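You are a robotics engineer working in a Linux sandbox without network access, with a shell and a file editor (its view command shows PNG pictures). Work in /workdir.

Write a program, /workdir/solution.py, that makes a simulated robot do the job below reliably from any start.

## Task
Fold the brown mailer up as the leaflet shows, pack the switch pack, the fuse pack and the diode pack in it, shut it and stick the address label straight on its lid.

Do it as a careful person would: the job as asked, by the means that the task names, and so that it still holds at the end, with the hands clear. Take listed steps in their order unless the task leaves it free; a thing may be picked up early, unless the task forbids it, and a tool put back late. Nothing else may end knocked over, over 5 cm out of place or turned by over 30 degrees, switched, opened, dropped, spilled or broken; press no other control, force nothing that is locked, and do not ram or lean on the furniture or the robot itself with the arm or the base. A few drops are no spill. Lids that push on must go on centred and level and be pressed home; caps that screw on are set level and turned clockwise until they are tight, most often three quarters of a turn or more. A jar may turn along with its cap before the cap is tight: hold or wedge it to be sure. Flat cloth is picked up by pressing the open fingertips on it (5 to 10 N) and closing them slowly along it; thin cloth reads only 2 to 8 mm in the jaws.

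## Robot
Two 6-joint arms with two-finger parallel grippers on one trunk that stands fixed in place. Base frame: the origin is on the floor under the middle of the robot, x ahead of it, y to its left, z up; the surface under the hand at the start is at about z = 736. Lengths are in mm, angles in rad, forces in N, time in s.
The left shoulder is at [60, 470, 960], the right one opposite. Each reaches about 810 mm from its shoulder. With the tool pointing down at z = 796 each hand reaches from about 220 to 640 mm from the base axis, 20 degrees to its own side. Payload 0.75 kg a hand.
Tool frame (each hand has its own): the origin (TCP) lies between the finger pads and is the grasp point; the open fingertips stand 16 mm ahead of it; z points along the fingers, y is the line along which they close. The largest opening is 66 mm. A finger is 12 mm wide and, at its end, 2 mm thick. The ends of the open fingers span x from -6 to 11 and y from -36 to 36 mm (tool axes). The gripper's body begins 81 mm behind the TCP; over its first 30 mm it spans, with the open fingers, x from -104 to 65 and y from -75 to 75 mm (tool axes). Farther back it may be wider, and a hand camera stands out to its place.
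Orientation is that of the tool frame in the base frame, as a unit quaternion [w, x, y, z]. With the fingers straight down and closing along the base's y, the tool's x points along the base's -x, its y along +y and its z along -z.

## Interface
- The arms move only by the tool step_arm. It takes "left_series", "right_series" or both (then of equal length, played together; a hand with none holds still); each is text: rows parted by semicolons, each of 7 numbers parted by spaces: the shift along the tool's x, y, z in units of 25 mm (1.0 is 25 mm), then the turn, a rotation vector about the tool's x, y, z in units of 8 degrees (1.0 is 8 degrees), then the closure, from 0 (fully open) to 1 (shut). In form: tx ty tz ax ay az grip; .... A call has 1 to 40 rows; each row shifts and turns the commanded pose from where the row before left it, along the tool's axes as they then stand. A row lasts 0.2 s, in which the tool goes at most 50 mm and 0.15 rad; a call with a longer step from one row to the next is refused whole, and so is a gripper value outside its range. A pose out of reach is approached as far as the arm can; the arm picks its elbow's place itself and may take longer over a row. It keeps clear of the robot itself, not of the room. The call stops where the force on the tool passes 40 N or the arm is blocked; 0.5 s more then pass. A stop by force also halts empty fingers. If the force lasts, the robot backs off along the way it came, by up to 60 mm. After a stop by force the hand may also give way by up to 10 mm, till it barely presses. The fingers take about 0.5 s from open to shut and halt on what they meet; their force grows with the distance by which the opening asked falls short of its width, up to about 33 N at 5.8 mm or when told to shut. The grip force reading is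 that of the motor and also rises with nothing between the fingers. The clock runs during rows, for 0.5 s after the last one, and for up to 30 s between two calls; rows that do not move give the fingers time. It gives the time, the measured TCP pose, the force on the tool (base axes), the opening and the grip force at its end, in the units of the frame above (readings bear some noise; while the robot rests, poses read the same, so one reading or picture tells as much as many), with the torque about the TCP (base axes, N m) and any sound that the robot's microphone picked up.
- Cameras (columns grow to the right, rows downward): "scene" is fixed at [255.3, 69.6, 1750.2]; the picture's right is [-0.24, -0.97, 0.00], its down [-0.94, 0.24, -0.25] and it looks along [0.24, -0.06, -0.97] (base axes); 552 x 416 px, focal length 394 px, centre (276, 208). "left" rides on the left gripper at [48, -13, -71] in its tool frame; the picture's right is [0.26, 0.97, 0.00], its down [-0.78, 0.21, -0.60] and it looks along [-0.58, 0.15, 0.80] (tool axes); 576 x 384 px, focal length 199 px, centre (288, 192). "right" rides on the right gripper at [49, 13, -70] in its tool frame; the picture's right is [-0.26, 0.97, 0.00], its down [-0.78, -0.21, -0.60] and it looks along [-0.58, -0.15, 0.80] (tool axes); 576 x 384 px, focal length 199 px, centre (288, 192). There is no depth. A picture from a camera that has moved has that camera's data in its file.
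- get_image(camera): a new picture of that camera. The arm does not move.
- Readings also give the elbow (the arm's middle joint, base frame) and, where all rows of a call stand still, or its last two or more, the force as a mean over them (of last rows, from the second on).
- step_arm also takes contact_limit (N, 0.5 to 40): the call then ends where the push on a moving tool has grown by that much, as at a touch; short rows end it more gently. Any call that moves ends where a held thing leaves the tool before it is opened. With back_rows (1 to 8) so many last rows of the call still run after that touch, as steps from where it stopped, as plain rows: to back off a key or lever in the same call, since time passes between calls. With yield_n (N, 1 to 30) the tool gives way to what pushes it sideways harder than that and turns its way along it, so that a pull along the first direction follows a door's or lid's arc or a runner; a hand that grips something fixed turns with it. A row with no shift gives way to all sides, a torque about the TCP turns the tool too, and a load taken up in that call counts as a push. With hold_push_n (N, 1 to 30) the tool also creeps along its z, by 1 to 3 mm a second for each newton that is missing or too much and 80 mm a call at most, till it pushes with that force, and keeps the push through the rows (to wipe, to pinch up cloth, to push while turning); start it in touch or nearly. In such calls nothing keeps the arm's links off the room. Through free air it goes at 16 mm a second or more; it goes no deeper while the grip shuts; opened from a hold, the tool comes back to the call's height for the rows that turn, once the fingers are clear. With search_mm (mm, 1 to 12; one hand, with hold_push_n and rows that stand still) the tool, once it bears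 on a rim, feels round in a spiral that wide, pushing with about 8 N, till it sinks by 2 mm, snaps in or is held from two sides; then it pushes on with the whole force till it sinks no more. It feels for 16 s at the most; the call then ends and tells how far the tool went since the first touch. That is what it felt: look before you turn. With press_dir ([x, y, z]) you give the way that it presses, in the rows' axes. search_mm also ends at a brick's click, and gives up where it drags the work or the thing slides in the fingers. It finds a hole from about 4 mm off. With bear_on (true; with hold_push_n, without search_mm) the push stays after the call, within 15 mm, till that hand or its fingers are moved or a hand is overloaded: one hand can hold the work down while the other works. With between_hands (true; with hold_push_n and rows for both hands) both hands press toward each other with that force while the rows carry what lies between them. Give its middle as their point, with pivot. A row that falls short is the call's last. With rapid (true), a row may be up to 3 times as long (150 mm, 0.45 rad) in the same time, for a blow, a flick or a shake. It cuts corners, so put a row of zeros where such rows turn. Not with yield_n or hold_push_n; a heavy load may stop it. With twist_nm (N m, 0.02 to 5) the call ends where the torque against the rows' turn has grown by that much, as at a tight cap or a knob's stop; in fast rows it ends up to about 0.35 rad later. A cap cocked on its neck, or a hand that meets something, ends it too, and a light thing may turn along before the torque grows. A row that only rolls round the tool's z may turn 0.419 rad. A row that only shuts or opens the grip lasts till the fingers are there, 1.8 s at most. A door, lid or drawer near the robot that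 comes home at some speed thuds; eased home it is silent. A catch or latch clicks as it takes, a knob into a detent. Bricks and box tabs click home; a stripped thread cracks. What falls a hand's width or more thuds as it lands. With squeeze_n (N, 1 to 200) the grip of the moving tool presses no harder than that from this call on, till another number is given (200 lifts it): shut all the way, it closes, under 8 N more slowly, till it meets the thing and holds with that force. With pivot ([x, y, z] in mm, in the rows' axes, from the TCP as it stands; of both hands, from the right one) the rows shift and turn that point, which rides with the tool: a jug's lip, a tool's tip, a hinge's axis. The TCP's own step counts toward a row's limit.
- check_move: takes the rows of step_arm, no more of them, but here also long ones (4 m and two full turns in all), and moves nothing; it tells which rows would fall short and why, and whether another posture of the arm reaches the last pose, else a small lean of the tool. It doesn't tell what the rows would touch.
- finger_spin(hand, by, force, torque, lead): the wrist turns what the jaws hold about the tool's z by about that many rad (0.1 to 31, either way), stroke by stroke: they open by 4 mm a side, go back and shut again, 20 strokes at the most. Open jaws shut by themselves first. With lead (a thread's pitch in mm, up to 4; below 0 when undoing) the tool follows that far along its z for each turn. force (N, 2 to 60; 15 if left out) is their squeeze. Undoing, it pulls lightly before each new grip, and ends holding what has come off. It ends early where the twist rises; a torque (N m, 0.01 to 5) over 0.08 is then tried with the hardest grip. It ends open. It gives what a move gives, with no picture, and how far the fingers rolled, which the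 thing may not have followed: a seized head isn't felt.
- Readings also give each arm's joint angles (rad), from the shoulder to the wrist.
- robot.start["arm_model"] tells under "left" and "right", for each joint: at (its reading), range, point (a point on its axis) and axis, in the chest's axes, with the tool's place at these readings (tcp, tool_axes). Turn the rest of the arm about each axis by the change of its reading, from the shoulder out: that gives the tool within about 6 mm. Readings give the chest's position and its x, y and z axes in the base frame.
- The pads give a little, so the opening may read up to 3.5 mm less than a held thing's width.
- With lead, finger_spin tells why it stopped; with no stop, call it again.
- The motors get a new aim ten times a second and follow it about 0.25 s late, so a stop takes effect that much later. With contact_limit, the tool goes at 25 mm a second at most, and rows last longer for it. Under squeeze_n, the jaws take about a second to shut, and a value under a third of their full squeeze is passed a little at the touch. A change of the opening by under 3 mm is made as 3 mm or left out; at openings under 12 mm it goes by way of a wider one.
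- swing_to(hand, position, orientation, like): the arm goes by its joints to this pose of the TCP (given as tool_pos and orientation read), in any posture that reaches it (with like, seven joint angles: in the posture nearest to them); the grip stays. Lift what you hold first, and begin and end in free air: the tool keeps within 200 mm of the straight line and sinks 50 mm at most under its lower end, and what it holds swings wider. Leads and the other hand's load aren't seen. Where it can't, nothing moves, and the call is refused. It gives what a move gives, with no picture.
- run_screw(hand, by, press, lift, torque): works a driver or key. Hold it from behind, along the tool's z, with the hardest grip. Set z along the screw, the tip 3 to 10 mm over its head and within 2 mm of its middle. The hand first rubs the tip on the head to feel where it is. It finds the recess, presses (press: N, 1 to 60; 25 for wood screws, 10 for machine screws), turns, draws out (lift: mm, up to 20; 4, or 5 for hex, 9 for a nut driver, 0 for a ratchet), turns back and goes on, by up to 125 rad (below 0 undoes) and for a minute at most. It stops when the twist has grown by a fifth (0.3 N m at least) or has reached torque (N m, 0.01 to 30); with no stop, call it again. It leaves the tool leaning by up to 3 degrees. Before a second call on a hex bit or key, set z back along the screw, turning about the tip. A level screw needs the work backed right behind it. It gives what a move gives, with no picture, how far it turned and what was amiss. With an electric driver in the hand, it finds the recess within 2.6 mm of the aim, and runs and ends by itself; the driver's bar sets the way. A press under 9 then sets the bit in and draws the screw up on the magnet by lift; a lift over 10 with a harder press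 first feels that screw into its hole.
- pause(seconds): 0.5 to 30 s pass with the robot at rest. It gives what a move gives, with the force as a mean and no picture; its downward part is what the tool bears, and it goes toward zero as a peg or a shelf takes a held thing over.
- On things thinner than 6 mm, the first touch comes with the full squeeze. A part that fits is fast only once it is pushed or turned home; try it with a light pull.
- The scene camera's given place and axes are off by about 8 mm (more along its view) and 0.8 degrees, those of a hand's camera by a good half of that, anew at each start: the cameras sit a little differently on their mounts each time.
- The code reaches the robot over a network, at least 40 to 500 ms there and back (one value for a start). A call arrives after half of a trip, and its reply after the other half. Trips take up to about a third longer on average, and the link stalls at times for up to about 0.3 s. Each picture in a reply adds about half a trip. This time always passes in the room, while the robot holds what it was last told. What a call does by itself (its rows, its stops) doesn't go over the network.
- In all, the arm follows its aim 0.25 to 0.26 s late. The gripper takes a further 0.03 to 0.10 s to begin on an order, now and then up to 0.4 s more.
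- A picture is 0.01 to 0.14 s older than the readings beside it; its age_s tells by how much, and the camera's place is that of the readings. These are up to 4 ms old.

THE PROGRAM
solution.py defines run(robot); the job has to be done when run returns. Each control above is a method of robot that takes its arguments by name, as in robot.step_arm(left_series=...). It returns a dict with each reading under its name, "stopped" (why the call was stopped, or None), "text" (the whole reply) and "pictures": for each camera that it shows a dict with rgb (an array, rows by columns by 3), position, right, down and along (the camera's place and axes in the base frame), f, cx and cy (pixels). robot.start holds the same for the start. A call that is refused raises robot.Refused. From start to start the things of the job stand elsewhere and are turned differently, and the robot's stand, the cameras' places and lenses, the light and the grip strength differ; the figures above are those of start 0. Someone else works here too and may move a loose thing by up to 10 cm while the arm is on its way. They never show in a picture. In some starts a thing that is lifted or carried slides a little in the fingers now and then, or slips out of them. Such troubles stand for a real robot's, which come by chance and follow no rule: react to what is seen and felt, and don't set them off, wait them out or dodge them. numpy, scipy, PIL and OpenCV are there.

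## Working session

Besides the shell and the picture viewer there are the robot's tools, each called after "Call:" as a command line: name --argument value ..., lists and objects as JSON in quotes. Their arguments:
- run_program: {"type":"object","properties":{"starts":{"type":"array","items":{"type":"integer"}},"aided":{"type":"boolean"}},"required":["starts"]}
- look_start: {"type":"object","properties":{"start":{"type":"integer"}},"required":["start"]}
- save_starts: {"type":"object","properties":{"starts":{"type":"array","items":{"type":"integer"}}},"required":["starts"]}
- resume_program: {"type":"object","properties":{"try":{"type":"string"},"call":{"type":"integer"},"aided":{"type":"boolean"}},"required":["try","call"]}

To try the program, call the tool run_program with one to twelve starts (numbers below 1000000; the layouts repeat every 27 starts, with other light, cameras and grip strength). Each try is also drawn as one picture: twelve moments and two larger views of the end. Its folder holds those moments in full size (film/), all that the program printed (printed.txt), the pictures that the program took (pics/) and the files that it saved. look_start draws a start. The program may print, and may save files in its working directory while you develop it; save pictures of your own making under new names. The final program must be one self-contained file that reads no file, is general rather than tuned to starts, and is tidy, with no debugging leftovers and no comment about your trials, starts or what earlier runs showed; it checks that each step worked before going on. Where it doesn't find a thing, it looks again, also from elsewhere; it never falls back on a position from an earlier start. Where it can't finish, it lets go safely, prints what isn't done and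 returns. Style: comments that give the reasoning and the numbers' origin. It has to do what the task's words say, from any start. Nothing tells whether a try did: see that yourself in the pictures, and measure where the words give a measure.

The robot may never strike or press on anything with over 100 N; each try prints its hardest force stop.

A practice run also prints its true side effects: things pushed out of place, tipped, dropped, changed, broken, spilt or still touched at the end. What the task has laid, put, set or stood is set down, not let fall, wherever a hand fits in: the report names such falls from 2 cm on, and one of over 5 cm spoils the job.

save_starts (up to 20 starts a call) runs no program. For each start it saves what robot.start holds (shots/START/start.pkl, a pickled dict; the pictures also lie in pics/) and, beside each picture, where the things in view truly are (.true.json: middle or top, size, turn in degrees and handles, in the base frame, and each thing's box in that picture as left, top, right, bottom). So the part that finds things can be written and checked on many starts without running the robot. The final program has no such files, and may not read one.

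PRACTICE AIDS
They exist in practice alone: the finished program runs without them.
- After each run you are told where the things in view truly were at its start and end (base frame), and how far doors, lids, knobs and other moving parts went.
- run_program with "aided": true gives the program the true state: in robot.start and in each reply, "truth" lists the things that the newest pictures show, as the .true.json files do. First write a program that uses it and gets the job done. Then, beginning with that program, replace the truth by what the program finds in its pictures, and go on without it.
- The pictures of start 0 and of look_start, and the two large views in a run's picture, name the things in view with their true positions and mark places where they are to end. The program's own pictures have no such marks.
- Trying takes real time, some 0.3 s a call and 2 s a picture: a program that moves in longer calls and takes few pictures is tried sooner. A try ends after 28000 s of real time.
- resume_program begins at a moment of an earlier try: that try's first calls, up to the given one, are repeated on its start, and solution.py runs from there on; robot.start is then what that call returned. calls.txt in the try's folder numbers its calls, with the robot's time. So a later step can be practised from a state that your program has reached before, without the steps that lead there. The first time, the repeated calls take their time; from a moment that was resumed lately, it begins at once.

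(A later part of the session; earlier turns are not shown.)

```bash
cd /workdir && cat src/40_vision.py src/50_room.py
```

```text
# ---------------------------------------------------------------------------
# Seeing the mailer
# ---------------------------------------------------------------------------


def camera_pose(picture):
    axes = Rotation.from_matrix(np.c_[picture['right'], picture['down'], picture['along']])
    return pose_of(axes.as_matrix(), picture['position'])


def table_colour(picture):
    """The table is the coldest large surface in the room; it serves as the grey card."""
    rgb = cv2.GaussianBlur(np.asarray(picture['rgb'], np.float32), (0, 0), 1.5).reshape(-1, 3)
    rgb = rgb[rgb.min(1) > 55]
    warmth = np.log(rgb[:, 0] / rgb[:, 2])
    usual = np.percentile(warmth, 6)
    for _ in range(3):
        like = abs(warmth - usual) < 0.05
        usual = np.median(warmth[like])
    return np.median(rgb[like], 0)


class View:
    """A picture, the pose of its camera and what its colours mean.
    Colours are divided by the table's, which takes out the camera's cast."""

    def __init__(self, picture, pose, table):
        self.pose = pose
        self.focal = picture['f']
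        self.centre = np.array([picture['cx'], picture['cy']]) - 0.5
        self.rgb = cv2.GaussianBlur(np.asarray(picture['rgb'], np.float32), (0, 0), 0.6) / table
        self.grey = self.rgb.mean(2)
        red, green, blue = np.moveaxis(np.log(cv2.GaussianBlur(self.rgb, (0, 0), 0.6) + 0.02), 2, 0)
        # Colour ratios hardly change in shadow.  Warmth is 0 for the table, 0.12 for
        # the feeder, 0.22 for the robot, 0.5 for the floor and 0.63 for the card.
        self.warmth, self.tint = red - blue, green - (red + blue) / 2
        self.card = (abs(self.warmth - 0.7) < 0.2) & (abs(self.tint - 0.03) < 0.08) & (self.grey > 0.2)
        self.table = (abs(self.warmth) < 0.11) & (abs(self.tint) < 0.07) & (self.grey > 0.4)
        # This mix is zero on card however it is lit, and 1 on the table.  Being linear,
        # it has its steepest slope right on a blurred edge, which a ratio would not.
        self.not_card = (self.rgb[..., 2] - 0.52 * self.rgb[..., 0]) / 0.48

    @property
    def eye(self):
        return self.pose[:3, 3]

    def project(self, points):
        local = (points - self.eye) @ self.pose[:3, :3]
        return self.centre + self.focal * local[..., :2] / np.maximum(local[..., 2:], 1e-3)

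    def ground(self, pixels, height):
        """Where the rays through these pixels reach that height."""
        pixels = (np.asarray(pixels, float) - self.centre) / self.focal
        ray = rotate(self.pose, np.concatenate([pixels, np.ones_like(pixels[..., :1])], -1))
        return self.eye + ray * (height - self.eye[2]) / np.minimum(ray[..., 2:], -1e-3)

    def sample(self, image, pixels, outside=0.0):
        return ndimage.map_coordinates(np.asarray(image, np.float32), [pixels[..., 1], pixels[..., 0]],
                                       order=1, cval=outside)


Edges = namedtuple('Edges', 'panel point pixel normal slope behind')


def visible_edges(view, mailer):
    """The panels' edges that the view should show.

    normal points out of the panel in the picture, slope is how the edge moves
    along it (px per mm) when its point moves, behind is the panel that shows
    beyond the edge (-1: none).
    """
    frames = mailer.frames[EDGE_PANEL]
    middle, out, face = apply(frames, EDGE_POINT), rotate(frames, EDGE_NORMAL), frames[:, :3, 2]
    to_eye = unit(view.eye - middle)
    # Where the cut face shows, the outline is made by its far rim.
    point = middle - MID * face * np.sign(dot(face, to_eye) * dot(out, to_eye))[:, None]
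    across = unit(np.cross(np.cross(face, out), to_eye))
    across *= np.sign(dot(across, out))[:, None]
    pixel = view.project(point)
    jacobian = np.stack([view.project(point + 0.01 * axis) - pixel for axis in (X, Y, Z)], -1) / 0.01
    tangent = unit(np.einsum('nij,nj->ni', jacobian, np.cross(face, out)))
    normal = tangent[:, ::-1] * [1, -1]
    slope = np.einsum('ni,nij->nj', normal, jacobian)
    sign = np.sign(dot(slope, across))[:, None]
    margin = MID + 2.5 / np.maximum(abs(dot(slope, across)), 0.05)
    _, covered = mailer.cast(view.eye, middle - out)
    behind, depth = mailer.cast(view.eye, middle + across * margin[:, None])
    keep = ((covered > -2) & (depth > -3 * margin) & (abs(dot(face, to_eye)) > 0.05)
            & (pixel > 3).all(1) & (pixel < 2 * view.centre - 3).all(1) & (dot(to_eye, view.pose[:3, 2]) < -0.3))
    return Edges(*(a[keep] for a in (EDGE_PANEL, point, pixel, normal * sign, slope * sign, behind)))


def outline_offsets(view, mailer, reach):
    """The edges of card against table that are found within reach (px), and how far off they lie."""
    edges = visible_edges(view, mailer)
    edges = Edges(*(a[edges.behind < 0] for a in edges))
    steps = np.arange(-reach - 3, reach + 3.1, 0.5)
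    line = edges.pixel[:, None] + edges.normal[:, None] * steps[:, None]
    value, card, table = (view.sample(image, line) for image in (view.not_card, view.card, view.table))
    rise = value[:, 8:-4] - value[:, 4:-8]
    proper = (card[:, :-12] + card[:, 2:-10] > 0.5) & (table[:, 12:] > 0.5)
    best = np.clip((rise * proper).argmax(1), 1, rise.shape[1] - 2)
    before, peak, after = (rise[np.arange(len(best)), best + k] for k in (-1, 0, 1))
    found = proper[np.arange(len(best)), best] & (peak > 0.12) & (peak >= np.maximum(before, after))
    offset = steps[6:-6][best] + 0.25 * (after - before) / np.maximum(2 * peak - before - after, 1e-6)
    return Edges(*(a[found] for a in edges)), offset[found]


def edge_wrenches(edges, frame):
    """How far (px) each edge moves per unit of a twist given in this frame."""
    point, slope = apply(inverse(frame), edges.point), edges.slope @ frame[:3, :3]
    return np.c_[np.cross(point, slope), slope]


def robust_step(jacobian, offset, scale, stiffness, drift):
    """One least-squares step that heeds outliers little.  The unknowns are held
    to their first values by the stiffness matrix and have drifted from them."""
    step = np.zeros(len(drift))
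    for _ in range(4):
        weight = 1 / (1 + ((offset - jacobian @ step) / scale) ** 2)
        information = jacobian.T @ (jacobian * weight[:, None])
        step = np.linalg.solve(information + stiffness, jacobian.T @ (weight * offset) - stiffness @ drift)
    return step, information


def fit_camera(view, mailer, reaches=(14, 10, 6, 4, 2, 2)):
    """Move the view's camera until the mailer's outline fits.  Gives the information
    matrix of the camera's twist and the number of edge points that fit."""
    stiffness = np.diag(np.repeat([0.05, 30.0], 3) ** -2)
    for reach in reaches:
        edges, offset = outline_offsets(view, mailer, reach)
        step, information = robust_step(-edge_wrenches(edges, view.pose), offset, reach / 5, stiffness, np.zeros(6))
        view.pose = view.pose @ nudge(step)
    return information, (abs(offset) < 0.7).sum()


def best_match(view, evidence, draw, size, near, spread, yaws, cell, method):
    """Slide the templates draw(yaw, ticks), size wide, over a level plan of the evidence,
    within the spread of the point near.  Gives the best score and its pose."""
    half, slack = int(size / 2 / cell), int(spread / cell)
    ticks = cell * np.arange(-half - slack, half + slack + 1)
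    pixels = view.project(near + np.stack(np.meshgrid(ticks, ticks, [0.0]), -1)[:, :, 0])
    plan = cv2.remap(evidence.astype(np.float32), np.clip(pixels, -9, 9999).astype(np.float32), None,
                     cv2.INTER_LINEAR)
    found = []
    for yaw in yaws:
        template = draw(yaw, ticks[slack:len(ticks) - slack]).astype(np.float32)
        _, score, _, corner = cv2.minMaxLoc(cv2.matchTemplate(plan, template, method))
        found.append((score, *ticks[np.add(corner, half)], yaw))
    score, x, y, yaw = max(found)
    return score, lying(near[0] + x, near[1] + y, near[2], yaw)


def search(view, mailer, spread, yaws, cell=5.0):
    """Find the mailer, in its present shape, by its silhouette.  Gives the score (up to 1) and the mailer."""
    near = mailer.pose[:3, 3]

    def draw(yaw, ticks):
        trial = mailer.at(lying(*near, yaw))
        shape = np.zeros((len(ticks),) * 2, np.uint8)
        for name in NAMES:
            corners = (view.ground(view.project(trial.corners(name)), near[2]) - near)[:, :2]
            cv2.fillPoly(shape, [np.rint(np.clip((corners - ticks[0]) / cell, -999, 999)).astype(np.int32)], 1)
        # Card is expected inside the silhouette and table in a band round it.
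        template = 2.0 * shape - cv2.dilate(shape, np.ones((9, 9)))
        return template / abs(template).sum()

    score, pose = best_match(view, 1.0 * view.card - view.table, draw, 660, near, spread, yaws, cell, cv2.TM_CCORR)
    return score, mailer.at(pose)


def fit_mailer(views, mailer, reaches=(8, 5, 3, 2)):
    """Refine where the mailer lies from its outline in these views.  Each camera may
    give a little, by what calibration leaves.  Also gives the number of edge points that fit."""
    sigma = np.r_[0.1, 20, 20, np.tile(np.repeat([0.003, 0.8], 3), len(views))]
    drift = np.zeros(len(sigma))
    for reach in reaches:
        rows, offsets = [], []
        for k, view in enumerate(views):
            edges, offset = outline_offsets(view, mailer, reach)
            row = np.zeros((len(offset), len(sigma)))
            row[:, :3] = edge_wrenches(edges, mailer.pose)[:, 2:5]
            row[:, 3 + 6 * k:9 + 6 * k] = -edge_wrenches(edges, view.pose)
            rows.append(row)
            offsets.append(offset)
        offsets = np.concatenate(offsets)
        step, _ = robust_step(np.concatenate(rows), offsets, reach / 5, np.diag(sigma ** -2), drift)
        drift += step
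        mailer = mailer.at(mailer.pose @ nudge(np.r_[0, 0, step[:3], 0]))
        for k, view in enumerate(views):
            view.pose = view.pose @ nudge(step[3 + 6 * k:9 + 6 * k])
    return mailer, (abs(offsets) < 0.7).sum()
# ---------------------------------------------------------------------------
# The other things on the table
# ---------------------------------------------------------------------------

PACKS = {'switch pack': (56.0, 40.0), 'fuse pack': (52.0, 32.0), 'diode pack': (58.0, 36.0)}
PACK_HEIGHT = 16.0
LABEL = (70.0, 46.0)
LABEL_HEIGHT = 75.5
# The label lies on its feeder's front edge; the feeder's middle is this far along the label's y.
FEEDER, FEEDER_BEHIND = (120.0, 120.0), 60.0

# How things look from above: rectangles round one middle, with colours divided by the table's.
WHITE = (1.6, 1.4, 1.25)
LOOKS = {name: [(size, colour), (np.multiply(size, (0.89, 0.74)), WHITE)] for (name, size), colour
         in zip(PACKS.items(), ((0.35, 0.6, 1.05), (1.5, 0.35, 0.27), (0.5, 0.9, 0.48)))}
LOOKS['label'] = [(FEEDER, (0.5, 0.47, 0.45)), (LABEL, WHITE)]


def hues(rgb, brightness):
    """Two colour ratios and the brightness, with the given weight; all are 0 on the table."""
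    red, green, blue = np.moveaxis(rgb, 2, 0)
    grey = rgb.mean(2)
    return np.dstack([(red - blue) / (grey + 0.1), (2 * green - red - blue) / (grey + 0.1), brightness * (grey - 1)])


def spot(view, name, near, spread, yaws, cell):
    """Find a pack or the label by its looks; near is at the height of its top.
    Gives the correlation and the pose of its top."""
    width, brightness = (100, 3.0) if name == 'label' else (80, 0.4)

    def draw(yaw, ticks):
        local = apply(turn(Z, -yaw), np.stack(np.meshgrid(ticks, ticks, [0.0]), -1)[:, :, 0])
        rgb = np.ones(local.shape)
        for size, colour in LOOKS[name]:
            inside = (np.divide(size, 2) - abs(local[..., :2])).min(-1)
            rgb += (colour - rgb) * np.clip(inside / cell + 0.5, 0, 1)[..., None]
        return hues(cv2.GaussianBlur(rgb, (0, 0), 0.8), brightness)

    return best_match(view, hues(view.rgb, brightness), draw, width, np.asarray(near), spread, yaws, cell,
                      cv2.TM_CCOEFF_NORMED)


def disc(radius):
    return cv2.getStructuringElement(cv2.MORPH_ELLIPSE, (2 * int(radius) + 1,) * 2)


def morph(mask, operation, radius):
    return cv2.morphologyEx(mask.astype(np.uint8), operation, disc(radius)) > 0


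def rectangle_corners(size, z=0.0):
    return np.array([(-1, -1, 1), (1, -1, 1), (1, 1, 1), (-1, 1, 1)]) * [size[0] / 2, size[1] / 2, z]


class Room:
    """What hands and mailer have to keep clear of, as plan views with a height each.

    A thing's picture, cast on the table from the scene camera, covers its true
    footprint, so the plans err on the safe side."""

    CELL = 4.0
    XS, YS = np.arange(-200, 1200, CELL), np.arange(-1100, 1100, CELL)
    # The robot's mounting plate ends at this x and z; a turret stands under each shoulder.
    PLATE_X, PLATE_Z, TURRET = 187.0, 833.0, 85.0

    def __init__(self, view, mailer, packs, label):
        self.table_z = mailer.pose[2, 3]
        self.places = np.stack(np.meshgrid(self.XS, self.YS, [self.table_z], indexing='ij'), -1)[:, :, 0]
        pixels = view.project(self.places)
        bare = (cv2.GaussianBlur(abs(view.warmth), (0, 0), 1) < 0.085) & view.table & (view.grey > 0.5)
        plate = self.places[..., 0] < self.PLATE_X
        bare = self.large(morph((view.sample(bare, pixels) > 0.5) & ~plate, cv2.MORPH_OPEN, 2))
        hull = cv2.convexHull(self.places[bare][:, :2].astype(np.float32))
        hull = cv2.approxPolyDP(hull, 6, True)[:, 0]
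        sides = np.roll(hull, -1, 0) - hull
        self.inward = -unit(sides[sides[:, 0].argmin()])  # along the table's left edge
        rightward = self.inward[::-1] * [1, -1]
        self.off_table = self.distances(self.polygon(hull))
        self.from_edge = self.distances(~self.polygon(hull))
        # The table goes on behind the leaflets and to the right of the picture.
        top = self.polygon(np.concatenate([hull + a * self.inward + b * rightward
                                           for a in (0, 500) for b in (0, 500)]))
        known = [mailer.corners(name) for name in NAMES]
        known += [apply(pose, rectangle_corners(PACKS[name])) for name, pose in packs.items()]
        feeder = np.concatenate([apply(label, rectangle_corners(FEEDER, z) + FEEDER_BEHIND * Y)
                                 for z in (0, -LABEL_HEIGHT)])
        known += [feeder, apply(label, rectangle_corners(LABEL))]
        known = np.any([self.polygon(view.ground(view.project(c), self.table_z)) for c in known], 0)
        things = morph(top & ~plate & ~morph(bare, cv2.MORPH_DILATE, 1) & ~morph(known, cv2.MORPH_DILATE, 3),
                       cv2.MORPH_OPEN, 3)
        depth = self.places[..., :2] @ self.inward - (hull @ self.inward).min()
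        turrets = np.any([norm((self.places - s) * LEVEL) < self.TURRET for s in SHOULDER.values()], 0)
        # Small things are as low as the wooden block, large ones as the torch; the leaflets stand at the back.
        self.layers = {'things': (self.distances(things), self.table_z + 40),
                       'large things': (self.distances(self.large(things)), self.table_z + 82),
                       'leaflets': (self.distances(self.large(things & (depth > 400))), self.table_z + 270),
                       'feeder': (self.distances(self.polygon(feeder)), label[2, 3]),
                       'label': (self.distances(self.polygon(apply(label, rectangle_corners(LABEL)))), label[2, 3]),
                       'plate': (self.distances(plate), self.PLATE_Z),
                       'turrets': (self.distances(turrets), 1000.0)}
        self.put_packs(packs)

    def put_packs(self, packs):
        plan = np.zeros(self.places.shape[:2], bool)
        for name, pose in packs.items():
            plan |= self.polygon(apply(pose, rectangle_corners(PACKS[name])))
        self.layers['packs'] = (self.distances(plan), self.table_z + PACK_HEIGHT)

    def polygon(self, points):
        """The plan of the points' convex hull."""
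        cells = np.rint((points[:, :2] - [self.XS[0], self.YS[0]]) / self.CELL).astype(np.int32)
        plan = np.zeros(self.places.shape[:2], np.uint8)
        return cv2.fillConvexPoly(plan, cv2.convexHull(cells[:, ::-1].copy()), 1) > 0

    def large(self, plan):
        """The plan's connected patches of more than 80 cm2."""
        labels, _ = ndimage.label(plan)
        return plan & (np.bincount(labels.ravel())[labels] * self.CELL ** 2 > 8000)

    def distances(self, plan):
        cells = cv2.distanceTransform((~plan).astype(np.uint8), cv2.DIST_L2, cv2.DIST_MASK_PRECISE)
        return np.minimum(cells, 1000) * np.float32(self.CELL)

    def cells(self, points):
        return tuple(np.clip((points[..., k] - ticks[0]) / self.CELL + 0.5, 0, len(ticks) - 1).astype(np.int32)
                     for k, ticks in enumerate((self.XS, self.YS)))

    def clearance(self, balls, layers=None):
        """The least gap between a set of balls and the things in the room."""
        cells, nearest = self.cells(balls), np.inf
        for distances, top in (self.layers[name] for name in layers or self.layers):
            nearest = np.minimum(nearest, distances[cells] ** 2 + np.maximum(balls[..., 2] - top, 0) ** 2)
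        return (np.sqrt(nearest) - balls[..., 3]).min(-1)

    def crowding(self, mailer, stations):
        """How badly the mailer, in its present shape, lies at these stations: from 0 (well) to 1 (not at all)."""
        rim = apply(mailer.at(np.eye(4)).frames[EDGE_PANEL], EDGE_POINT)[::3]
        rim = moved_balls(stations, np.c_[rim, np.zeros(len(rim))])
        raised = rim[:, rim[0, :, 2] > self.table_z + 25]
        corners = moved_balls(stations, np.c_[PANELS['bottom'].outline, np.zeros((4, 2))])
        tight = [(35 - self.clearance(rim, ('things', 'large things', 'feeder'))) / 30,
                 np.minimum((20 - self.clearance(rim, ('packs',))) / 20, 0.95),  # a pack may at worst be nudged
                 self.off_table[self.cells(corners)].max(1) / 45,
                 self.off_table[self.cells(rim)].max(1) / 400]
        if raised.size:
            tight.append((30 - self.clearance(raised, ('plate', 'label', 'leaflets'))) / 25)
        return np.max(tight, 0)
```

```bash
cd /workdir && cat src/55_strokes.py src/58_planning.py
```

```text
# ---------------------------------------------------------------------------
# Strokes: what a hand does, told in the mailer's frame
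# ---------------------------------------------------------------------------
# A stroke can be made in many ways, with the hand leaning this way or that.
# All of them are worked out together, so that the arms can take their pick.

DOWN = turn(Y, 180)
BOTH = (1, -1)
ALL_ROUND = np.arange(0, 360, 15)

# axes: the tool's orientation.  spot: where it touches, on the flat blank.  finger: the
# one that touches (+-1, along the tool's y).  follow: the share of a panel's turn that the tool makes too.
Ways = namedtuple('Ways', 'axes spot finger follow cost')
# A pose on a stroke, for each way.  shape is how the mailer is bent by then;
# the hand has to be clear of all its panels but those named in touching.
Key = namedtuple('Key', 'tool gap shape touching speed push wait', defaults=((), 60.0, NO_PUSH, 0.0))


def leaning(azimuth, elevation, roll):
    """The orientation that has the wrist in this direction from the tip.  At roll 180
    the big camera is uppermost; at 90 the finger +1 is, at 270 the finger -1."""
    return turn(Z, azimuth) @ turn(Y, 90 - np.asarray(elevation)) @ DOWN @ turn(Z, -np.asarray(roll))


def all_ways(spots, azimuths, elevations, rolls, fingers=(1,), follows=(0,)):
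    spot, azimuth, elevation, roll, finger, follow = map(np.array, zip(*itertools.product(
        spots, azimuths, elevations, rolls, fingers, follows)))
    return Ways(leaning(azimuth, elevation, roll), spot.astype(float), finger, follow, np.zeros(len(spot)))


def some(ways, index):
    return Ways(*(values[index] for values in ways))


def fingertip(finger, gap):
    return TIP + np.multiply.outer(finger, Y) * gap / 2


def touching(axes, finger, gap, point, toward):
    """The tool pose in which the fingertip's corner that leads in this direction is at the point."""
    lead = np.clip(8 * dot(axes[..., :3, 0], toward), -1, 1)
    return placed(axes, fingertip(finger, gap) + np.multiply.outer(lead, X) * np.ptp(TIP_X) / 2, point)


def backed_off(key, back=30.0, up=12.0):
    return key._replace(tool=shift(up * Z) @ key.tool @ shift(-back * Z), speed=100.0, push=NO_PUSH, wait=0.0)


class Stroke:
    """The ways in which keys_for(shape, ways) leaves the hand clear of table and mailer."""

    def __init__(self, shape, ways, keys_for, also_clear_of=(), fingers=(1,)):
        self.keys_for = keys_for
        keys = keys_for(shape, ways)
        middle = keys[len(keys) // 2]
        room, alive = np.full(len(ways.cost), np.inf), np.arange(len(ways.cost))
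        for key in keys[len(keys) // 2:] + keys[:len(keys) // 2] + [middle._replace(shape=s) for s in also_clear_of]:
            hand = hand_balls(key.gap)
            balls = moved_balls(key.tool[alive], hand)
            gaps = np.minimum(key.shape.distance(balls[..., :3], [n for n in NAMES if n not in key.touching]),
                              balls[..., 2]) - hand[:, 3]
            # The farther from the working tip, the less sure is a ball's place relative to the card.
            tips = fingertip(np.outer(fingers, ways.finger[alive]), key.gap)
            wanted = np.clip(0.15 * norm(hand[:, :3] - tips[:, :, None]).min(0), 0, 12)
            room[alive] = np.minimum(room[alive], ((gaps + 1) / (wanted + 1)).min(1))
            alive = alive[room[alive] > 0.3]
        self.ways = some(ways._replace(cost=ways.cost + 2 * np.maximum(1 - room, 0)), alive)
        self.keys = [key._replace(tool=key.tool[alive]) for key in keys]

    def thinned(self, count):
        """A copy with no more than that many ways, cheap ones by preference."""
        kept = np.argsort(self.ways.cost + np.random.default_rng(0).uniform(0, 3, len(self.ways.cost)))[:count]
        thin = copy.copy(self)
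        thin.ways, thin.keys = some(self.ways, kept), [key._replace(tool=key.tool[kept]) for key in self.keys]
        return thin

    def single(self, index, shape):
        """The keys of one way, for the mailer's shape as it is known now."""
        return [key._replace(tool=key.tool[0]) for key in self.keys_for(shape, some(self.ways, [index]))]


def pressing(shape, spots, also_clear_of=()):
    """The shut fingertips come down on one of these spots (in the mailer's frame)."""
    def keys_for(shape, ways):
        on = Key(touching(ways.axes, 1, 0, ways.spot, -Z), 0, shape)
        return [backed_off(on, 20, 25), on]

    ways = all_ways(spots, ALL_ROUND[::2], (43, 54, 68), (90, 135, 180, 225, 270))
    return Stroke(shape, ways, keys_for, also_clear_of)


def flap_length(name):
    panel = PANELS[name]
    return ((panel.outline - panel.hinge[:2]) @ panel.outward[:2]).max()


def spots_on(name, out, along, z=0.0):
    """Points of the blank that far out from a panel's hinge and along it; z = 0 is the underside."""
    panel = PANELS[name]
    return [panel.hinge * LEVEL + o * panel.outward + a * hinge_axis(name) + z * Z
            for o in np.atleast_1d(out) for a in along]


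def scooping(name, spots, azimuths, elevations, follows=(0,)):
    """Ways with the hand open and leaning outward, where the lower finger does the work."""
    ways = all_ways(spots, heading(PANELS[name].outward) + np.array(azimuths), elevations, (90, 270), follows=follows)
    askew = 1 + dot(unit(ways.axes[:, :3, 2] * LEVEL), PANELS[name].outward)
    return ways._replace(finger=-np.sign(ways.axes[:, 2, 1]), cost=4 * askew)


def prying(shape, name, along, goal=50.0):
    """Raise a flap that lies flat, at one of these places along its cut edge.

    No finger gets under 3 mm card on a table.  But the open hand spans a flap: one fingertip
    stands on it near the hinge, the other pad grips the cut edge, and the hand rocks over.
    The first keeps 7 mm from the crease, in which it would get wedged."""
    panel, gap = PANELS[name], flap_length(name) + 2.5 - 7

    def keys_for(shape, ways):
        # Tilted by 2.5 degrees, the outer fingertip just clears the table.
        flat = touching(turn(hinge_axis(name), -2.5) @ ways.axes, -ways.finger, gap, ways.spot, -Z)
        # The push toward the hinge moves part of the squeeze from the standing fingertip to the pad.
        keys = [Key(bent.frame[name] @ flat, gap, bent, speed=min(15 + bent.angles[name], 45), push=-18 * Z - 6 * panel.outward)
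                for bent in (shape.bent({name: angle}) for angle in np.linspace(0, goal, 5))]
        return [backed_off(keys[0], 0, 30), *keys, backed_off(keys[-1], 15, 20)._replace(gap=OPEN)]

    ways = all_ways(spots_on(name, 7, along, CARD), [heading(panel.outward) + 90], (55, 70, 90, 110, 125), (0, 180))
    ways = ways._replace(finger=np.rint(ways.axes[:, :3, 1] @ panel.outward), cost=10 * (1 + ways.axes[:, 2, 2]))
    return Stroke(shape, ways, keys_for, fingers=BOTH)


def sweeping(shape, name, ways, goal, gap=0.0, dwell=0.0, lead=6.0, rubbing=(), back_to=0.0):
    """Push a panel's underside, without sliding on it, until the hinges have the goal's
    angles; dwell; then ease off along the same arc, to the share back_to of the way."""
    def keys_for(shape, ways):
        def key(share, off=0.0):
            bent = shape.bent({n: (1 - share) * shape.angles[n] + share * goal[n] for n in goal})
            frame = bent.frame[name]
            axis = rotate(frame, hinge_axis(next(iter(goal))))
            axes = turn(axis, ways.follow * share * sum(goal[n] - shape.angles[n] for n in goal)) @ ways.axes
            point = apply(frame, ways.spot - off * Z)
            point[:, 2] = np.maximum(point[:, 2], 3.0)
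            return Key(touching(axes, ways.finger, gap, point, frame[:3, 2]), gap, bent, rubbing)

        first, last = key(0, lead), key(back_to, lead)
        arc = [key(share) for share in np.linspace(0, 1, 7)[1:]]
        home = [key(share) for share in np.linspace(1, back_to, 5)[1:-1]]
        return [backed_off(first), first, *arc[:-1], arc[-1]._replace(wait=dwell), *home, last, backed_off(last)]

    return Stroke(shape, ways, keys_for)


def pinching(shape, name, spots, angles=(), dwell=0.0):
    """Take a flap by its faces, turn it to these angles, dwelling at the first, and let go.
    No second hand is needed: the table takes the hinge's moment under the rest of the blank."""
    panel = PANELS[name]

    def keys_for(shape, ways):
        def key(angle, gap=0.0, **more):
            bent = shape.bent({name: angle})
            return Key(bent.frame[name] @ placed(ways.axes, TIP, ways.spot), gap, bent, (name,), **more)

        # The hand cannot lie flatter than 38 degrees; a lower flap is scooped up by the closing fingers.
        lack = max(38 - shape.slope(name), 0)
        stops = [shape.angles[name] + lack, *angles]
        keys = [key(stops[0], 28 + 1.7 * lack)._replace(shape=shape, touching=()), key(stops[0], wait=1.0)]
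        for a, b, wait in zip(stops, stops[1:], (dwell, 0.0)):
            keys += [key(angle) for angle in np.linspace(a, b, int(abs(b - a) / 18) + 2)[1:-1]] + [key(b, wait=wait)]
        keys.append(key(stops[-1], 36 if angles else keys[0].gap, wait=0.6))
        return [backed_off(keys[0], 40, 5), *keys, backed_off(keys[-1], 40, 5)]

    ways = all_ways(spots, heading(panel.outward) + np.arange(-50, 51, 12.5), [0], (90, 270))
    return Stroke(shape, ways._replace(cost=3 + 3 * ways.axes[:, :3, 2] @ panel.outward), keys_for, fingers=BOTH)


def handles(shape):
    """The pinches by which the mailer can be towed."""
    grips = {'front wall': spots_on('front wall', 42, (-55, -28, 28, 55), MID)}
    if shape.angles['back wall'] < 10:
        grips['tuck'] = spots_on('tuck', 38, (-30, 0, 30), MID)
    for side in SIDES:
        if shape.locked(side):
            grips[f'{side} outer wall'] = spots_on(f'{side} outer wall', 45, (-25, 0, 25), 4.8)
        elif shape.angles[f'{side} outer wall'] < 10:
            grips[f'{side} inner wall'] = spots_on(f'{side} inner wall', 42, (-28, 0, 28), MID)
    return [pinching(shape, name, spots) for name, spots in grips.items() if shape.slope(name) > 16]
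# ---------------------------------------------------------------------------
# Planning: which arm, which way, and where the mailer has to lie for it
# ---------------------------------------------------------------------------
# A task is one stroke, or two for the two hands (the second mostly holds the
# mailer down).  A station is a pose of the mailer on the table.

# mismatch tells from the two hands' spots what it costs to use them together.
Task = namedtuple('Task', 'strokes mismatch', defaults=(lambda a, b: 0,))
Part = namedtuple('Part', 'arm stroke way')


def way_costs(room, arm, stroke, stations):
    """How awkward each way of the stroke is for the arm, by station and way; inf if it cannot be done."""
    wrists = np.array([apply(key.tool, -HAND * Z) for key in stroke.keys], np.float32)
    shoulders = apply(inverse(stations), arm.shoulder).astype(np.float32)
    station, way = np.nonzero(np.all([norm(w - shoulders[:, None]) < 598 for w in wrists], 0))
    strain, before = np.zeros(len(way)), None
    for key in stroke.keys:
        tool = stations[station] @ key.tool[way]
        q = arm.solve(tool)
        tip = apply(tool, fingertip(stroke.ways.finger[way], key.gap))
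        # Each of these is 1 at its limit and 0 where there is room to spare.
        tight = [1 - joint_margin(q) / 0.12,
                 (35 - room.clearance(moved_balls(tool, hand_balls(key.gap)[SPARSE]))) / 25,
                 (abs(q - (q if before is None else before)).max(-1) - 0.5) / 0.4,
                 (40 - room.from_edge[room.cells(tip)]) / 25 * (tip[:, 2] < room.table_z + 8)]
        strain = np.max([strain, *tight], 0)
        station, way, strain, before = (values[strain < 1] for values in (station, way, strain, q))
    costs = np.full((len(stations), len(stroke.ways.cost)), np.inf)
    # The arms were calibrated with the forearm rolled by up to 1.6 rad.
    costs[station, way] = stroke.ways.cost[way] + 4 * strain ** 2 + 0.3 * before[:, 3] ** 2
    return costs


def swept_balls(arm, stroke, ways, station):
    """The room that the arm takes in the course of each of these ways."""
    keys = stroke.keys[::-1][::1 + len(stroke.keys) // 8]
    return np.concatenate([arm.balls(arm.solve(station @ key.tool[ways]), key.gap, SPARSE) for key in keys], -2)


def cheapest(costs, count):
    order = np.argsort(costs)[:count]
    return order[np.isfinite(costs[order])]


def pair_up(arms, task, costs, stations):
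    """The cheapest ways that keep the arms clear of each other at all these stations.  Gives the cost and the parts."""
    strokes = task.strokes
    # A little chance in the short list keeps it from being all of one kind.
    ways = [cheapest(c + np.random.default_rng(0).uniform(0, 3, len(c)), 100) for c in costs]
    if not all(map(len, ways)):
        return np.inf, None
    if len(strokes) == 1:
        return costs[0].min(), [Part(arms[0], strokes[0], costs[0].argmin())]
    total = (costs[0][ways[0], None] + costs[1][ways[1]]
             + task.mismatch(strokes[0].ways.spot[ways[0], None], strokes[1].ways.spot[ways[1]]))
    first, second = ([swept_balls(*part, station).astype(np.float32) for station in stations]
                     for part in zip(arms, strokes, ways))
    best = (np.inf, None)
    for k, row in enumerate(total):
        worth = np.flatnonzero(row < best[0])
        if len(worth):
            apart = np.min([balls_apart(a[k], b[worth]) for a, b in zip(first, second)], 0)
            row = row[worth] + np.where(apart > 10, 4 * np.maximum((35 - apart) / 25, 0) ** 2, np.inf)
            if row.min() < best[0]:
                best = (row.min(), list(map(Part, arms, strokes, (ways[0][k], ways[1][worth[row.argmin()]]))))
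    return best


def cast_task(room, arms, task, station):
    """Share a task out among the arms.  Gives the cost and the parts."""
    return min((pair_up(order, task, [way_costs(room, *part, station[None])[0] for part in zip(order, task.strokes)],
                        [station]) for order in (arms, arms[::-1])), key=lambda option: option[0])


# Two fingertips turn the blank without slipping if they press small panels at least this far apart.
DRAG_SPREAD = 240.0


def lying_spots(shape):
    """The middles of the small panels that lie flat on the table, on their top face."""
    return np.reshape([shape.corners(name).mean(0) * LEVEL + CARD * Z for name in NAMES
                       if shape.corners(name)[:, 2].max() < 6 and name.endswith(('ear', 'wing', 'er wall'))], (-1, 3))


def hold_strain(room, arms, shape, stations):
    """Roughly how hard it is to shift and to turn the mailer at these stations: from 0 (easy) to 1 (impossible)."""
    towing = np.full(len(stations), np.inf)
    for count, stroke, arm in itertools.product((4, 24), handles(shape), arms[::-1]):
        dear = towing > 3
        towing[dear] = np.minimum(towing[dear], way_costs(room, arm, stroke.thinned(count), stations[dear]).min(1, initial=np.inf))
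    spots = lying_spots(shape)
    there = apply(stations[:, None], spots)
    left, right = np.maximum([(norm((there - shoulder) * LEVEL) - 600) / 60 for shoulder in SHOULDER.values()],
                             np.maximum((45 - room.from_edge[room.cells(there)]) / 25, 0.25))
    a, b = np.nonzero(norm(spots - spots[:, None]) > DRAG_SPREAD)
    turning = np.minimum(np.clip(towing / 6 - 0.5, 0, 1), np.maximum(left[:, a], right[:, b]).min(1, initial=1))
    return np.minimum(turning, np.minimum(left, right).min(1, initial=1)), turning


class Stations:
    """A grid of stations, and the shortest way to slide the mailer to each of them."""

    TICKS = np.arange(200, 621, 20.0), np.arange(-420, 161, 20.0), np.arange(0, 360, 10.0)
    LEVER = 2.5  # mm of sliding that a degree of turning counts as

    def __init__(self, room, arms, mailer):
        self.room, self.arms, self.start = room, arms, mailer.pose
        x, y, yaw = np.meshgrid(*self.TICKS, indexing='ij')
        self.poses = lying(x, y, room.table_z, yaw).reshape(-1, 4, 4)
        self.crowding = np.concatenate([room.crowding(mailer, part) for part in np.array_split(self.poses, 30)])
        free, strains = self.crowding < 1, np.ones((2, x.size))
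        strains[:, free] = np.maximum(self.crowding[free], hold_strain(room, arms, mailer.at(np.eye(4)), self.poses[free]))
        toll, turning_toll = np.where(strains < 1, 1 + 30 * strains ** 2, np.inf)
        self.crowding = strains[0]
        index = np.arange(x.size).reshape(x.shape)
        links = []
        for step in itertools.product((-1, 0, 1), repeat=3):
            a, b = index.ravel(), np.roll(index, step, (0, 1, 2)).ravel()
            length = self.apart(self.poses[a], self.poses[b])
            tolls = np.maximum(turning_toll[a], turning_toll[b]) if step[2] else toll[b]
            links.append(np.c_[a, b, length * np.where(length > 0, tolls, 0)][length < 40])
        near = np.flatnonzero(self.apart(self.poses, self.start) < 36)
        links.append(np.c_[np.full(len(near), x.size), near, (self.apart(self.poses[near], self.start) + 1) * toll[near]])
        a, b, length = np.concatenate(links).T
        use = np.isfinite(length) & (length > 0)
        graph = sparse.csr_matrix((length[use], (a[use].astype(int), b[use].astype(int))), (x.size + 1,) * 2)
        effort, self.previous = dijkstra(graph, indices=x.size, return_predecessors=True)
        self.effort = effort[:-1]

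    @classmethod
    def apart(cls, a, b):
        return np.hypot(norm(a[..., :2, 3] - b[..., :2, 3]), cls.LEVER * wrap(yaw_of(a) - yaw_of(b)))

    @classmethod
    def in_steps(cls, track, step):
        return np.concatenate([track[:1]] + [between(a, b, np.linspace(0, 1, int(cls.apart(a, b) / step) + 2)[1:])
                                             for a, b in zip(track, track[1:])])

    def track(self, goal):
        """The poses on the way from the start to a station."""
        if goal == len(self.poses):
            return self.start[None]
        return np.concatenate([self.track(self.previous[goal]), self.poses[[goal]]])

    def best_for(self, tasks, random):
        """A station that serves the first of the tasks and as many as possible of those after it."""
        open_to = np.flatnonzero(np.isfinite(self.effort))
        stations = random.permutation(open_to)[:1500]
        costs = self.effort[stations] / 200 + 6 * self.crowding[stations] ** 2
        rounds = []
        for task in tasks:
            alone = np.array([[way_costs(self.room, arm, stroke.thinned(60), self.poses[stations]).min(1, initial=np.inf)
                               for stroke in task.strokes] for arm in self.arms])
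            costs = costs + (alone[:, 0] + alone[::-1, 1:].sum(1)).min(0)
            keep = cheapest(costs, 400)
            if not len(keep):
                break
            stations, costs = stations[keep], costs[keep]
            rounds.append((task, stations, costs))
        # So far each arm was taken by itself; the best few stations now have to pass the full test.
        served = {}
        for _, stations, _ in rounds:
            for station in stations[[k * k for k in range(8) if k * k < len(stations)]]:
                if station not in served:
                    costs = (cast_task(self.room, self.arms, task, self.poses[station])[0] for task, _, _ in rounds)
                    gains = np.cumsum([9 - cost for cost in itertools.takewhile(np.isfinite, costs)])
                    served[station] = max(gains, default=-np.inf) - self.effort[station] / 200 - 6 * self.crowding[station] ** 2
        if max(served.values(), default=-np.inf) == -np.inf:
            raise Setback('there is no place on the table where the arms can do this')
        return max(served, key=served.get)
```

```bash
cd /workdir && cat src/60_bench.py src/65_handling.py src/70_folding.py
```

```text
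# ---------------------------------------------------------------------------
# The bench: knowing where things are, and getting about among them
# ---------------------------------------------------------------------------

# With these joints a hand hangs in front of its shoulder, out of the scene camera's way.
PARKED = np.array([0.0, -0.09, 1.78, 0.0, 1.45, 0.0])
# How large the errors in Arm.set_errors are expected to be, from the robot's description.
ERROR_SIZES = np.repeat([0.03, 0.03, 0.008, 4.0, 0.005, 3.0], 3)


class Bench:
    def __init__(self, robot):
        self.rig = Rig(robot)
        self.random = np.random.default_rng(0)
        self.mailer = self.room = self.label = None
        self.packs = {}  # those still on the table

    @property
    def shape(self):
        return self.mailer.at(np.eye(4))

    # Getting about

    def clearance(self, arm, joints, gap, other_balls):
        balls = arm.balls(joints, gap)
        nearest = np.minimum(self.mailer.distance(balls[..., :3]), balls[..., 2] - self.rig.table_z)
        return np.min([(nearest - balls[..., 3]).min(-1), self.room.clearance(balls),
                       balls_apart(balls, other_balls)], 0)

    def route(self, arm, goal, gap, other_balls, wanted=30.0):
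        """Joints that lead to the goal and keep clear of everything, or None.  Detours
        lift the arm at the shoulder near either end and, failing that, stray at random."""
        lift = -np.eye(6)[1]
        detours = [[]] + [[arm.q + a * lift, goal + b * lift] for a, b in
                          sorted(itertools.product((0.0, 0.12, 0.3, 0.55), repeat=2), key=sum)[1:]]
        stray = self.random.normal(size=(120, 3, 6)) * [0.2, 0.1, 0.25, 0.2, 0.2, 0.2]
        detours += [[arm.q + a + 0.15 * lift, (arm.q + goal) / 2 + b + 0.5 * lift, goal + c + 0.15 * lift]
                    for a, b, c in stray]
        best = (np.inf, None)
        for detour in detours:
            stops = [arm.q, *(np.clip(q, JOINT_LOW, JOINT_HIGH) for q in detour), goal]
            joints = np.concatenate([[arm.q]] + [joint_line(a, b) for a, b in zip(stops, stops[1:])])
            fine = ndimage.zoom(joints, (3, 1), order=1, mode='nearest')
            clear = np.min([self.clearance(arm, fine, g, other_balls) for g in {arm.gap, gap}], 0)
            # Near its ends the route cannot be much clearer than they are.
            way = np.r_[0, np.cumsum(norm(np.diff(arm.tool(fine)[:, :3, 3], axis=0)))]
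            needed = np.minimum(wanted, np.minimum(clear[0] + 0.15 * way, clear[-1] + 0.15 * (way[-1] - way)))
            lack = (needed - clear).max()
            if lack < best[0] and clear.min() > min(6, clear[0] - 2, clear[-1] - 2):
                best = (lack, joints[1:])
                if lack < 3:
                    break
        return best[1]

    def travel(self, goals, wanted=30.0):
        """Bring one or both arms to their goals, each given as (joints, opening)."""
        for order in itertools.permutations(goals):
            standing = {arm: arm.balls(arm.q, arm.gap) for arm in self.rig.arms}
            paths = []
            for arm in order:
                joints = self.route(arm, *goals[arm], standing[self.rig.other(arm)], wanted)
                if joints is None:
                    break
                standing[arm] = arm.balls(*goals[arm])
                arm.trim = np.zeros(6)  # it belonged to the old posture
                paths.append(Path(arm).through(joints, goals[arm][1], NO_PUSH).wait())
            else:
                steps = np.arange(max(len(path.rows) for path in paths))
                swept = [path.arm.balls(np.array([row.q for row in path.rows]).take(steps, 0, mode='clip'), OPEN)
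                         for path in paths]
                for together in [paths] if balls_apart(swept[0], swept[-1]).min() > 25 else zip(paths):
                    self.rig.move(*together)
                for path in paths:
                    if len(path.rows) > 4:
                        path.arm.learn()
                return
        raise Setback('there is no clear way for the arms')

    def park(self, *arms):
        self.travel({arm: (PARKED, OPEN) for arm in arms or self.rig.arms})

    def viewpoints(self, arm, target, distances, clear=40.0, elevations=(40, 88)):
        """Random postures in which the hand's camera has the target in the part
        of its picture that the fingers leave free."""
        count = 1500
        axes = leaning(*self.random.uniform([0, elevations[0], 0], [360, elevations[1], 360], (count, 3)).T)
        aim = turn(X, self.random.uniform(-25, -5, count)) @ turn(Y, self.random.uniform(-15, 15, count))
        camera = shift(target) @ axes @ shift(np.outer(self.random.uniform(*distances, count), -Z)) @ aim
        joints = arm.solve(camera @ inverse(arm.mount))
        joints = joints[(joint_margin(joints) > 0.1) & (abs(joints[:, 3]) < 1.6)]
        other = self.rig.other(arm)
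        return joints[self.clearance(arm, joints, OPEN, other.balls(other.q, other.gap)) > clear]

    # Finding things

    def survey(self, view):
        """Find the packs, the label and the obstacles in a scene picture taken with the arms parked."""
        z = self.rig.table_z
        found = {name: spot(view, name, (480, 50, z + PACK_HEIGHT), 330, range(0, 180, 10), 3) for name in PACKS}
        score, self.label = spot(view, 'label', (560, 100, z + LABEL_HEIGHT), 280, range(-175, 0, 5), 3)
        self.packs = {name: pose for name, (score, pose) in found.items()}
        self.room = Room(view, self.mailer, self.packs, self.label)

    def calibrate(self):
        """The flat blank is a target of known shape.  Pictures of it from many postures
        give each arm's errors, the table's height and the scene camera's true pose."""
        rig = self.rig
        scene = rig.view()
        score, self.mailer = search(scene, Mailer(shift([450, -130, rig.table_z])), 300, range(0, 360, 4))
        if score < 0.6:
            raise Setback('the blank is not in sight')
        self.survey(scene)
        sightings = {arm: self.sight_blank(arm) for arm in rig.arms}

        def misfit(x):
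            rows = [x[4:]]
            for arm, errors in zip(rig.arms, x[4:].reshape(2, -1)):
                arm.set_errors(errors * ERROR_SIZES)
                readings, cameras, weights = sightings[arm]
                off = twist_of(inverse(lying(*x[:4]) @ cameras) @ arm.tool(readings + arm.zero) @ arm.mount)
                rows.append(np.einsum('nij,nj->ni', weights, off).ravel())
            return np.concatenate(rows)

        first = np.r_[self.mailer.pose[:3, 3], yaw_of(self.mailer.pose), np.zeros(2 * len(ERROR_SIZES))]
        best = optimize.least_squares(misfit, first, loss='soft_l1', f_scale=2.0).x
        scatter = np.sqrt(np.mean(misfit(best) ** 2))
        for arm in rig.arms:
            arm.q = arm.joints()
        rig.table_z, self.mailer = best[2], Mailer(lying(*best[:4]))
        scene = rig.view()
        self.locate_camera(scene, 40)
        rig.scene_pose = scene.pose = self.mailer.pose @ scene.pose
        self.survey(scene)
        return scatter

    def locate_camera(self, view, spread):
        """Give the view its pose in the flat blank's frame."""
        _, seen = search(view, self.mailer, spread, yaw_of(self.mailer.pose) + np.arange(-10, 11, 2))
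        view.pose = inverse(seen.pose) @ view.pose
        return fit_camera(view, Mailer())

    def sight_blank(self, arm, count=11):
        """Joint readings, camera poses in the blank's frame and their weights, from postures far apart."""
        postures = np.concatenate([self.viewpoints(arm, apply(self.mailer.pose, [x, y, 0]), (170, 330), 70, (30, 88))
                                   for x, y in ((0, 0), (0, 140), (-80, 40), (80, 40))])
        chosen = [arm.q]
        for _ in range(count):
            apart = norm((postures[:, None] - chosen) * [3, 3, 3, 1.2, 1.5, 0.6]).min(1)
            chosen.append(postures[apart.argmax()])
        sightings, chosen = [], chosen[1:]
        while chosen:
            self.travel({arm: (chosen.pop(np.argmin(norm(np.array(chosen) - arm.q))), OPEN)}, wanted=60)
            view = self.rig.view(arm)
            information, fitting = self.locate_camera(view, 70)
            if fitting > 70:
                # The encoders' steps alone leave 1.5 mrad and 0.4 mm.
                doubt = np.linalg.inv(information) + np.diag(np.repeat([0.0015, 0.4], 3) ** 2)
                sightings.append((arm.joints() - arm.zero, view.pose, np.linalg.cholesky(np.linalg.inv(doubt)).T))
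        self.park(arm)
        if len(sightings) < 6:
            raise Setback(f'the {arm.name} camera saw too little of the blank')
        return tuple(map(np.array, zip(*sightings)))

    def look(self, *arms):
        """Bring the mailer's pose up to date from the scene camera and these arms' cameras."""
        for arm in self.rig.arms:
            arm.foot = arm.usual_foot
        views = [self.rig.view(arm) for arm in (None, *arms)]
        _, found = search(views[0], self.mailer, 130, yaw_of(self.mailer.pose) + np.arange(-30, 31, 3))
        if norm(found.pose[:3, 3] - self.mailer.pose[:3, 3]) > 8 or abs(yaw_of(inverse(found.pose) @ self.mailer.pose)) > 4:
            self.mailer = found
        self.mailer, _ = fit_mailer(views[:1], self.mailer, (5, 3, 2))
        self.mailer, fitting = fit_mailer(views, self.mailer)
        # What is left of an arm's errors in this posture shows in how far its camera had to give.
        for arm, view in zip(arms, views[1:]):
            arm.foot = view.pose @ inverse(arm.tool() @ arm.mount) @ arm.foot
        return fitting
# ---------------------------------------------------------------------------
# Handling the mailer
# ---------------------------------------------------------------------------

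# Card grips the table about as hard as it is pressed on it, and a fingertip grips card a little better.
HOLDING_FORCE, DRAGGING_FORCE = 16.0, 10.0


class Handler(Bench):
    def keys(self, part):
        """A part's keys in the room, for the mailer as it is known now."""
        pose = self.mailer.pose
        return [key._replace(tool=pose @ key.tool, push=rotate(pose, key.push))
                for key in part.stroke.single(part.way, self.shape)]

    def path(self, part, keys):
        path = Path(part.arm)
        for key in keys:
            path.line(key.tool, key.speed, fingertip(part.stroke.ways.finger[part.way], key.gap), key.gap, key.push)
            path.wait(key.wait)
        return path

    def approach(self, parts):
        """Bring the hands to their first keys.  Tells whether the mailer still lies where it did."""
        firsts = {part.arm: self.keys(part)[0] for part in parts}
        self.travel({**{arm: (PARKED, OPEN) for arm in self.rig.arms},
                     **{arm: (arm.solve(key.tool), key.gap) for arm, key in firsts.items()}})
        before = self.mailer.pose
        self.look(*firsts)
        return Stations.apart(before, self.mailer.pose) < 12

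    def engage(self, task, later=(), together=0):
        """Make ready for a task, sliding the mailer if need be to where it and later ones can be done."""
        goal = None
        for _ in range(14):
            cost, parts = cast_task(self.room, self.rig.arms, task, self.mailer.pose)
            later, tasks = itertools.tee(later)
            if cost > 7 or goal is not None or any(cast_task(self.room, self.rig.arms, other, self.mailer.pose)[0] > 7
                                                   for other in itertools.islice(tasks, together)):
                stations = Stations(self.room, self.rig.arms, self.mailer)
                arrived = goal is not None and Stations.apart(stations.start, stations.poses[goal]) < 14
                if goal is None or stations.effort[goal] == np.inf or (arrived and not parts):
                    later, tasks = itertools.tee(later)
                    goal = stations.best_for(itertools.chain([task], tasks), self.random)
                if not parts or Stations.apart(stations.start, stations.poses[goal]) > 14:
                    self.slide(stations.track(goal))
                    continue
            if self.approach(parts):
                return parts
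        raise Setback('the mailer does not get to where it can be worked on')

    def press(self, parts, force):
        """Bring pressing fingertips down on the card."""
        tools = [self.keys(part)[-1].tool for part in parts]
        self.rig.move(*[Path(part.arm).line(shift(6 * Z) @ tool).wait() for part, tool in zip(parts, tools)])
        self.rig.settle(*[part.arm for part in parts], within=2.5)
        self.rig.move(*[Path(part.arm).line(tool, 20).wait(0.4, push=-force * Z) for part, tool in zip(parts, tools)])

    def lift_off(self, *arms, gap=None):
        """Take the load off where the hands are, then draw them back."""
        self.rig.move(*[Path(arm).through([arm.joints()], push=NO_PUSH).wait(gap=gap).by(8 * Z, 15 if gap else 40)
                        .line(shift(25 * Z) @ arm.tool() @ shift(-20 * Z)) for arm in arms], squeeze_n=200)

    def slide(self, track):
        """Slide the mailer along the track as far as one hold allows."""
        carry, parts, track = self.hold_for(track)
        if self.approach(parts):
            carry(parts, np.concatenate([[self.mailer.pose], track[1:]]))
            self.look(*[part.arm for part in parts])

    def hold_for(self, track):
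        """The hold with which the mailer gets farthest: how it is used, its parts and its stretch of the track."""
        arms, shape = self.rig.arms, self.shape
        holds = [(self.tow, Task([stroke]), [arm], track) for stroke in handles(shape) for arm in arms[::-1]]
        if len(lying_spots(shape)):
            both = Task([pressing(shape, lying_spots(shape))] * 2, lambda a, b: np.where(norm(a - b) > DRAG_SPREAD, 0, np.inf))
            # One fingertip, near the centre of mass, can shift the blank but not turn it.
            straight = np.r_[True, np.cumprod(abs(wrap(yaw_of(track[1:]) - yaw_of(track[1]))) < 5) > 0]
            holds += [(self.drag, both, arms, track)] + [
                (self.drag, Task([pressing(shape, [(0, 25, CARD)])]), [arm], pose_of(track[0, :3, :3], track[straight, :3, 3]))
                for arm in arms]
        costs = [[np.maximum.accumulate(way_costs(self.room, *part, poses)) for part in zip(users, task.strokes)]
                 for _, task, users, poses in holds]
        for limit, least in ((5, min(len(track), 4)), (20, 2)):
            for count, ((carry, task, users, poses), cost) in itertools.product(range(len(track), least - 1, -1), zip(holds, costs)):
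                if count <= len(poses):
                    cost, parts = pair_up(users, task, [c[count - 1] for c in cost], poses[:count][::-3])
                    if cost < limit:
                        return carry, parts, poses[:count]
        raise Setback('the arms find no hold to slide the mailer by')

    def drag(self, parts, track):
        """Drag the blank by the friction of fingertips, looking after every few steps whether it still follows."""
        holds = {part.arm: inverse(track[0]) @ self.keys(part)[-1].tool for part in parts}
        self.press(parts, DRAGGING_FORCE)
        poses = Stations.in_steps(track, 10)
        for first in range(0, len(poses) - 1, 6):
            leg, paths = poses[first:first + 7], [Path(arm) for arm in holds]
            for path, hold in zip(paths, holds.values()):
                for q, ahead in zip(path.arm.solve(leg[1:] @ hold), unit(np.diff(apply(leg @ hold, TIP), axis=0))):
                    path.through([q], push=DRAGGING_FORCE * (0.5 * ahead - Z))
            self.rig.move(*paths)
            self.mailer = self.mailer.at(leg[-1])
            self.look(*holds)
            if max(norm(apply(self.mailer.pose @ hold, TIP) - apply(arm.tool(), TIP)) for arm, hold in holds.items()) > 14:
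                break
        self.lift_off(*holds)

    def tow(self, parts, track):
        """Take the mailer along by a flap.  That is lifted a little, so that the arm's sag does not press it on the table."""
        (part,), rig = parts, self.rig
        arm, keys = part.arm, self.keys(part)
        self.reach_in(part, keys)
        tools = Stations.in_steps(track, 14) @ inverse(track[0]) @ keys[2].tool
        rig.move(self.path(part, keys[2:3]).by(4 * Z, 20).through(arm.solve(shift(4 * Z) @ tools)).by(-4 * Z, 20))
        self.mailer = self.mailer.at(track[-1])
        rig.move(self.path(part, self.keys(part)[3:]))

    def reach_in(self, part, keys):
        """The first two keys of a stroke are free of the card, so the aim can be corrected there."""
        for key, within in zip(keys, (3.0, 2.0)):
            self.rig.move(self.path(part, [key]).wait())
            self.rig.settle(part.arm, within=within)

    def recover(self):
        """After a setback: let go, get clear and look afresh."""
        low = [arm for arm in self.rig.arms if arm.tool()[2, 3] < self.rig.table_z + 60]
        self.lift_off(*low)
        self.park()
        self.look()

    def perform(self, parts):
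        """Make the first part's stroke while the other hand, if it has a part, holds the mailer down."""
        self.press(parts[1:], HOLDING_FORCE)
        keys = self.keys(parts[0])
        self.reach_in(parts[0], keys)
        self.rig.move(self.path(parts[0], keys[2:]))
        self.lift_off(*[part.arm for part in parts[1:]])

    def pry(self, parts):
        """The squeeze has to carry the flap's edge by friction, yet not make the other fingertip slip."""
        (part,), rig = parts, self.rig
        _, down, *rocking, _ = self.keys(part)
        rig.move(Path(part.arm).line(shift(7 * Z) @ down.tool, 40))
        rig.settle(part.arm, within=1.2)
        rig.move(Path(part.arm).line(down.tool, 15).wait(0.6, push=down.push * Z).wait(gap=down.gap - 14)
                 .wait(0.8, push=down.push).wait(0.4), squeeze_n=8.5)
        rig.move(self.path(part, [key._replace(gap=part.arm.gap) for key in rocking]))
        self.lift_off(part.arm, gap=OPEN)
# ---------------------------------------------------------------------------
# The folds
# ---------------------------------------------------------------------------

UPPER_ROLLS = (90, 135, 180, 225, 270)


def on_card(xs, ys):
    return [(sign * x, y, CARD) for sign in BOTH for x in xs for y in ys]


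def out_of_line(a, b):
    """A push that is far to one side of the hold twists the blank up."""
    return (abs(a[..., 0] - b[..., 0]) / 90) ** 4


def pry_tuck(shape):
    return Task([prying(shape, 'tuck', (-30, 0, 30))])


def lift_lid(shape):
    """The lid's hinge and the tuck's give by some degrees under this push, and spring back."""
    goal = {'back wall': 100, 'lid': 12, 'tuck': shape.angles['tuck'] + 7}
    ways = scooping('tuck', spots_on('tuck', 44, (-50, 0, 50)), range(-75, 76, 15), (32, 40))
    ways = some(ways, ways.axes[:, :3, 2] @ Y + ways.axes[:, 0, 2] * ways.spot[:, 0] / 50 < -0.5)
    return Task([sweeping(shape, 'tuck', ways, goal, OPEN, lead=12, rubbing=('tuck',), back_to=0.4),
                 pressing(shape, on_card((20, 60, 138), (-15, 20)), [shape.bent(goal)])], out_of_line)


def crease_back_wall(shape, depth):
    goal, now = {'back wall': depth}, shape.angles['back wall']
    ways = all_ways(spots_on('lid', (15, 35, 60), (-58, 58)), range(30, 151, 15), (15, 22, 30, 42), UPPER_ROLLS,
                    follows=(0, 0.25, 0.5))
    return Task([sweeping(shape, 'lid', ways, goal, dwell=14, back_to=(78 - now) / (depth - now)),
                 pressing(shape, on_card([138], (-10, 15, 40)), [shape.bent({'back wall': a}) for a in (120, depth)])],
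                out_of_line)


def pry_front_wall(shape):
    return Task([prying(shape, 'front wall', (-55, -25, 25, 55))])


def crease_front_wall(shape, depth):
    return Task([pinching(shape, 'front wall', spots_on('front wall', 42, (-55, -28, 28, 55), MID), (depth, 88), 14)])
```

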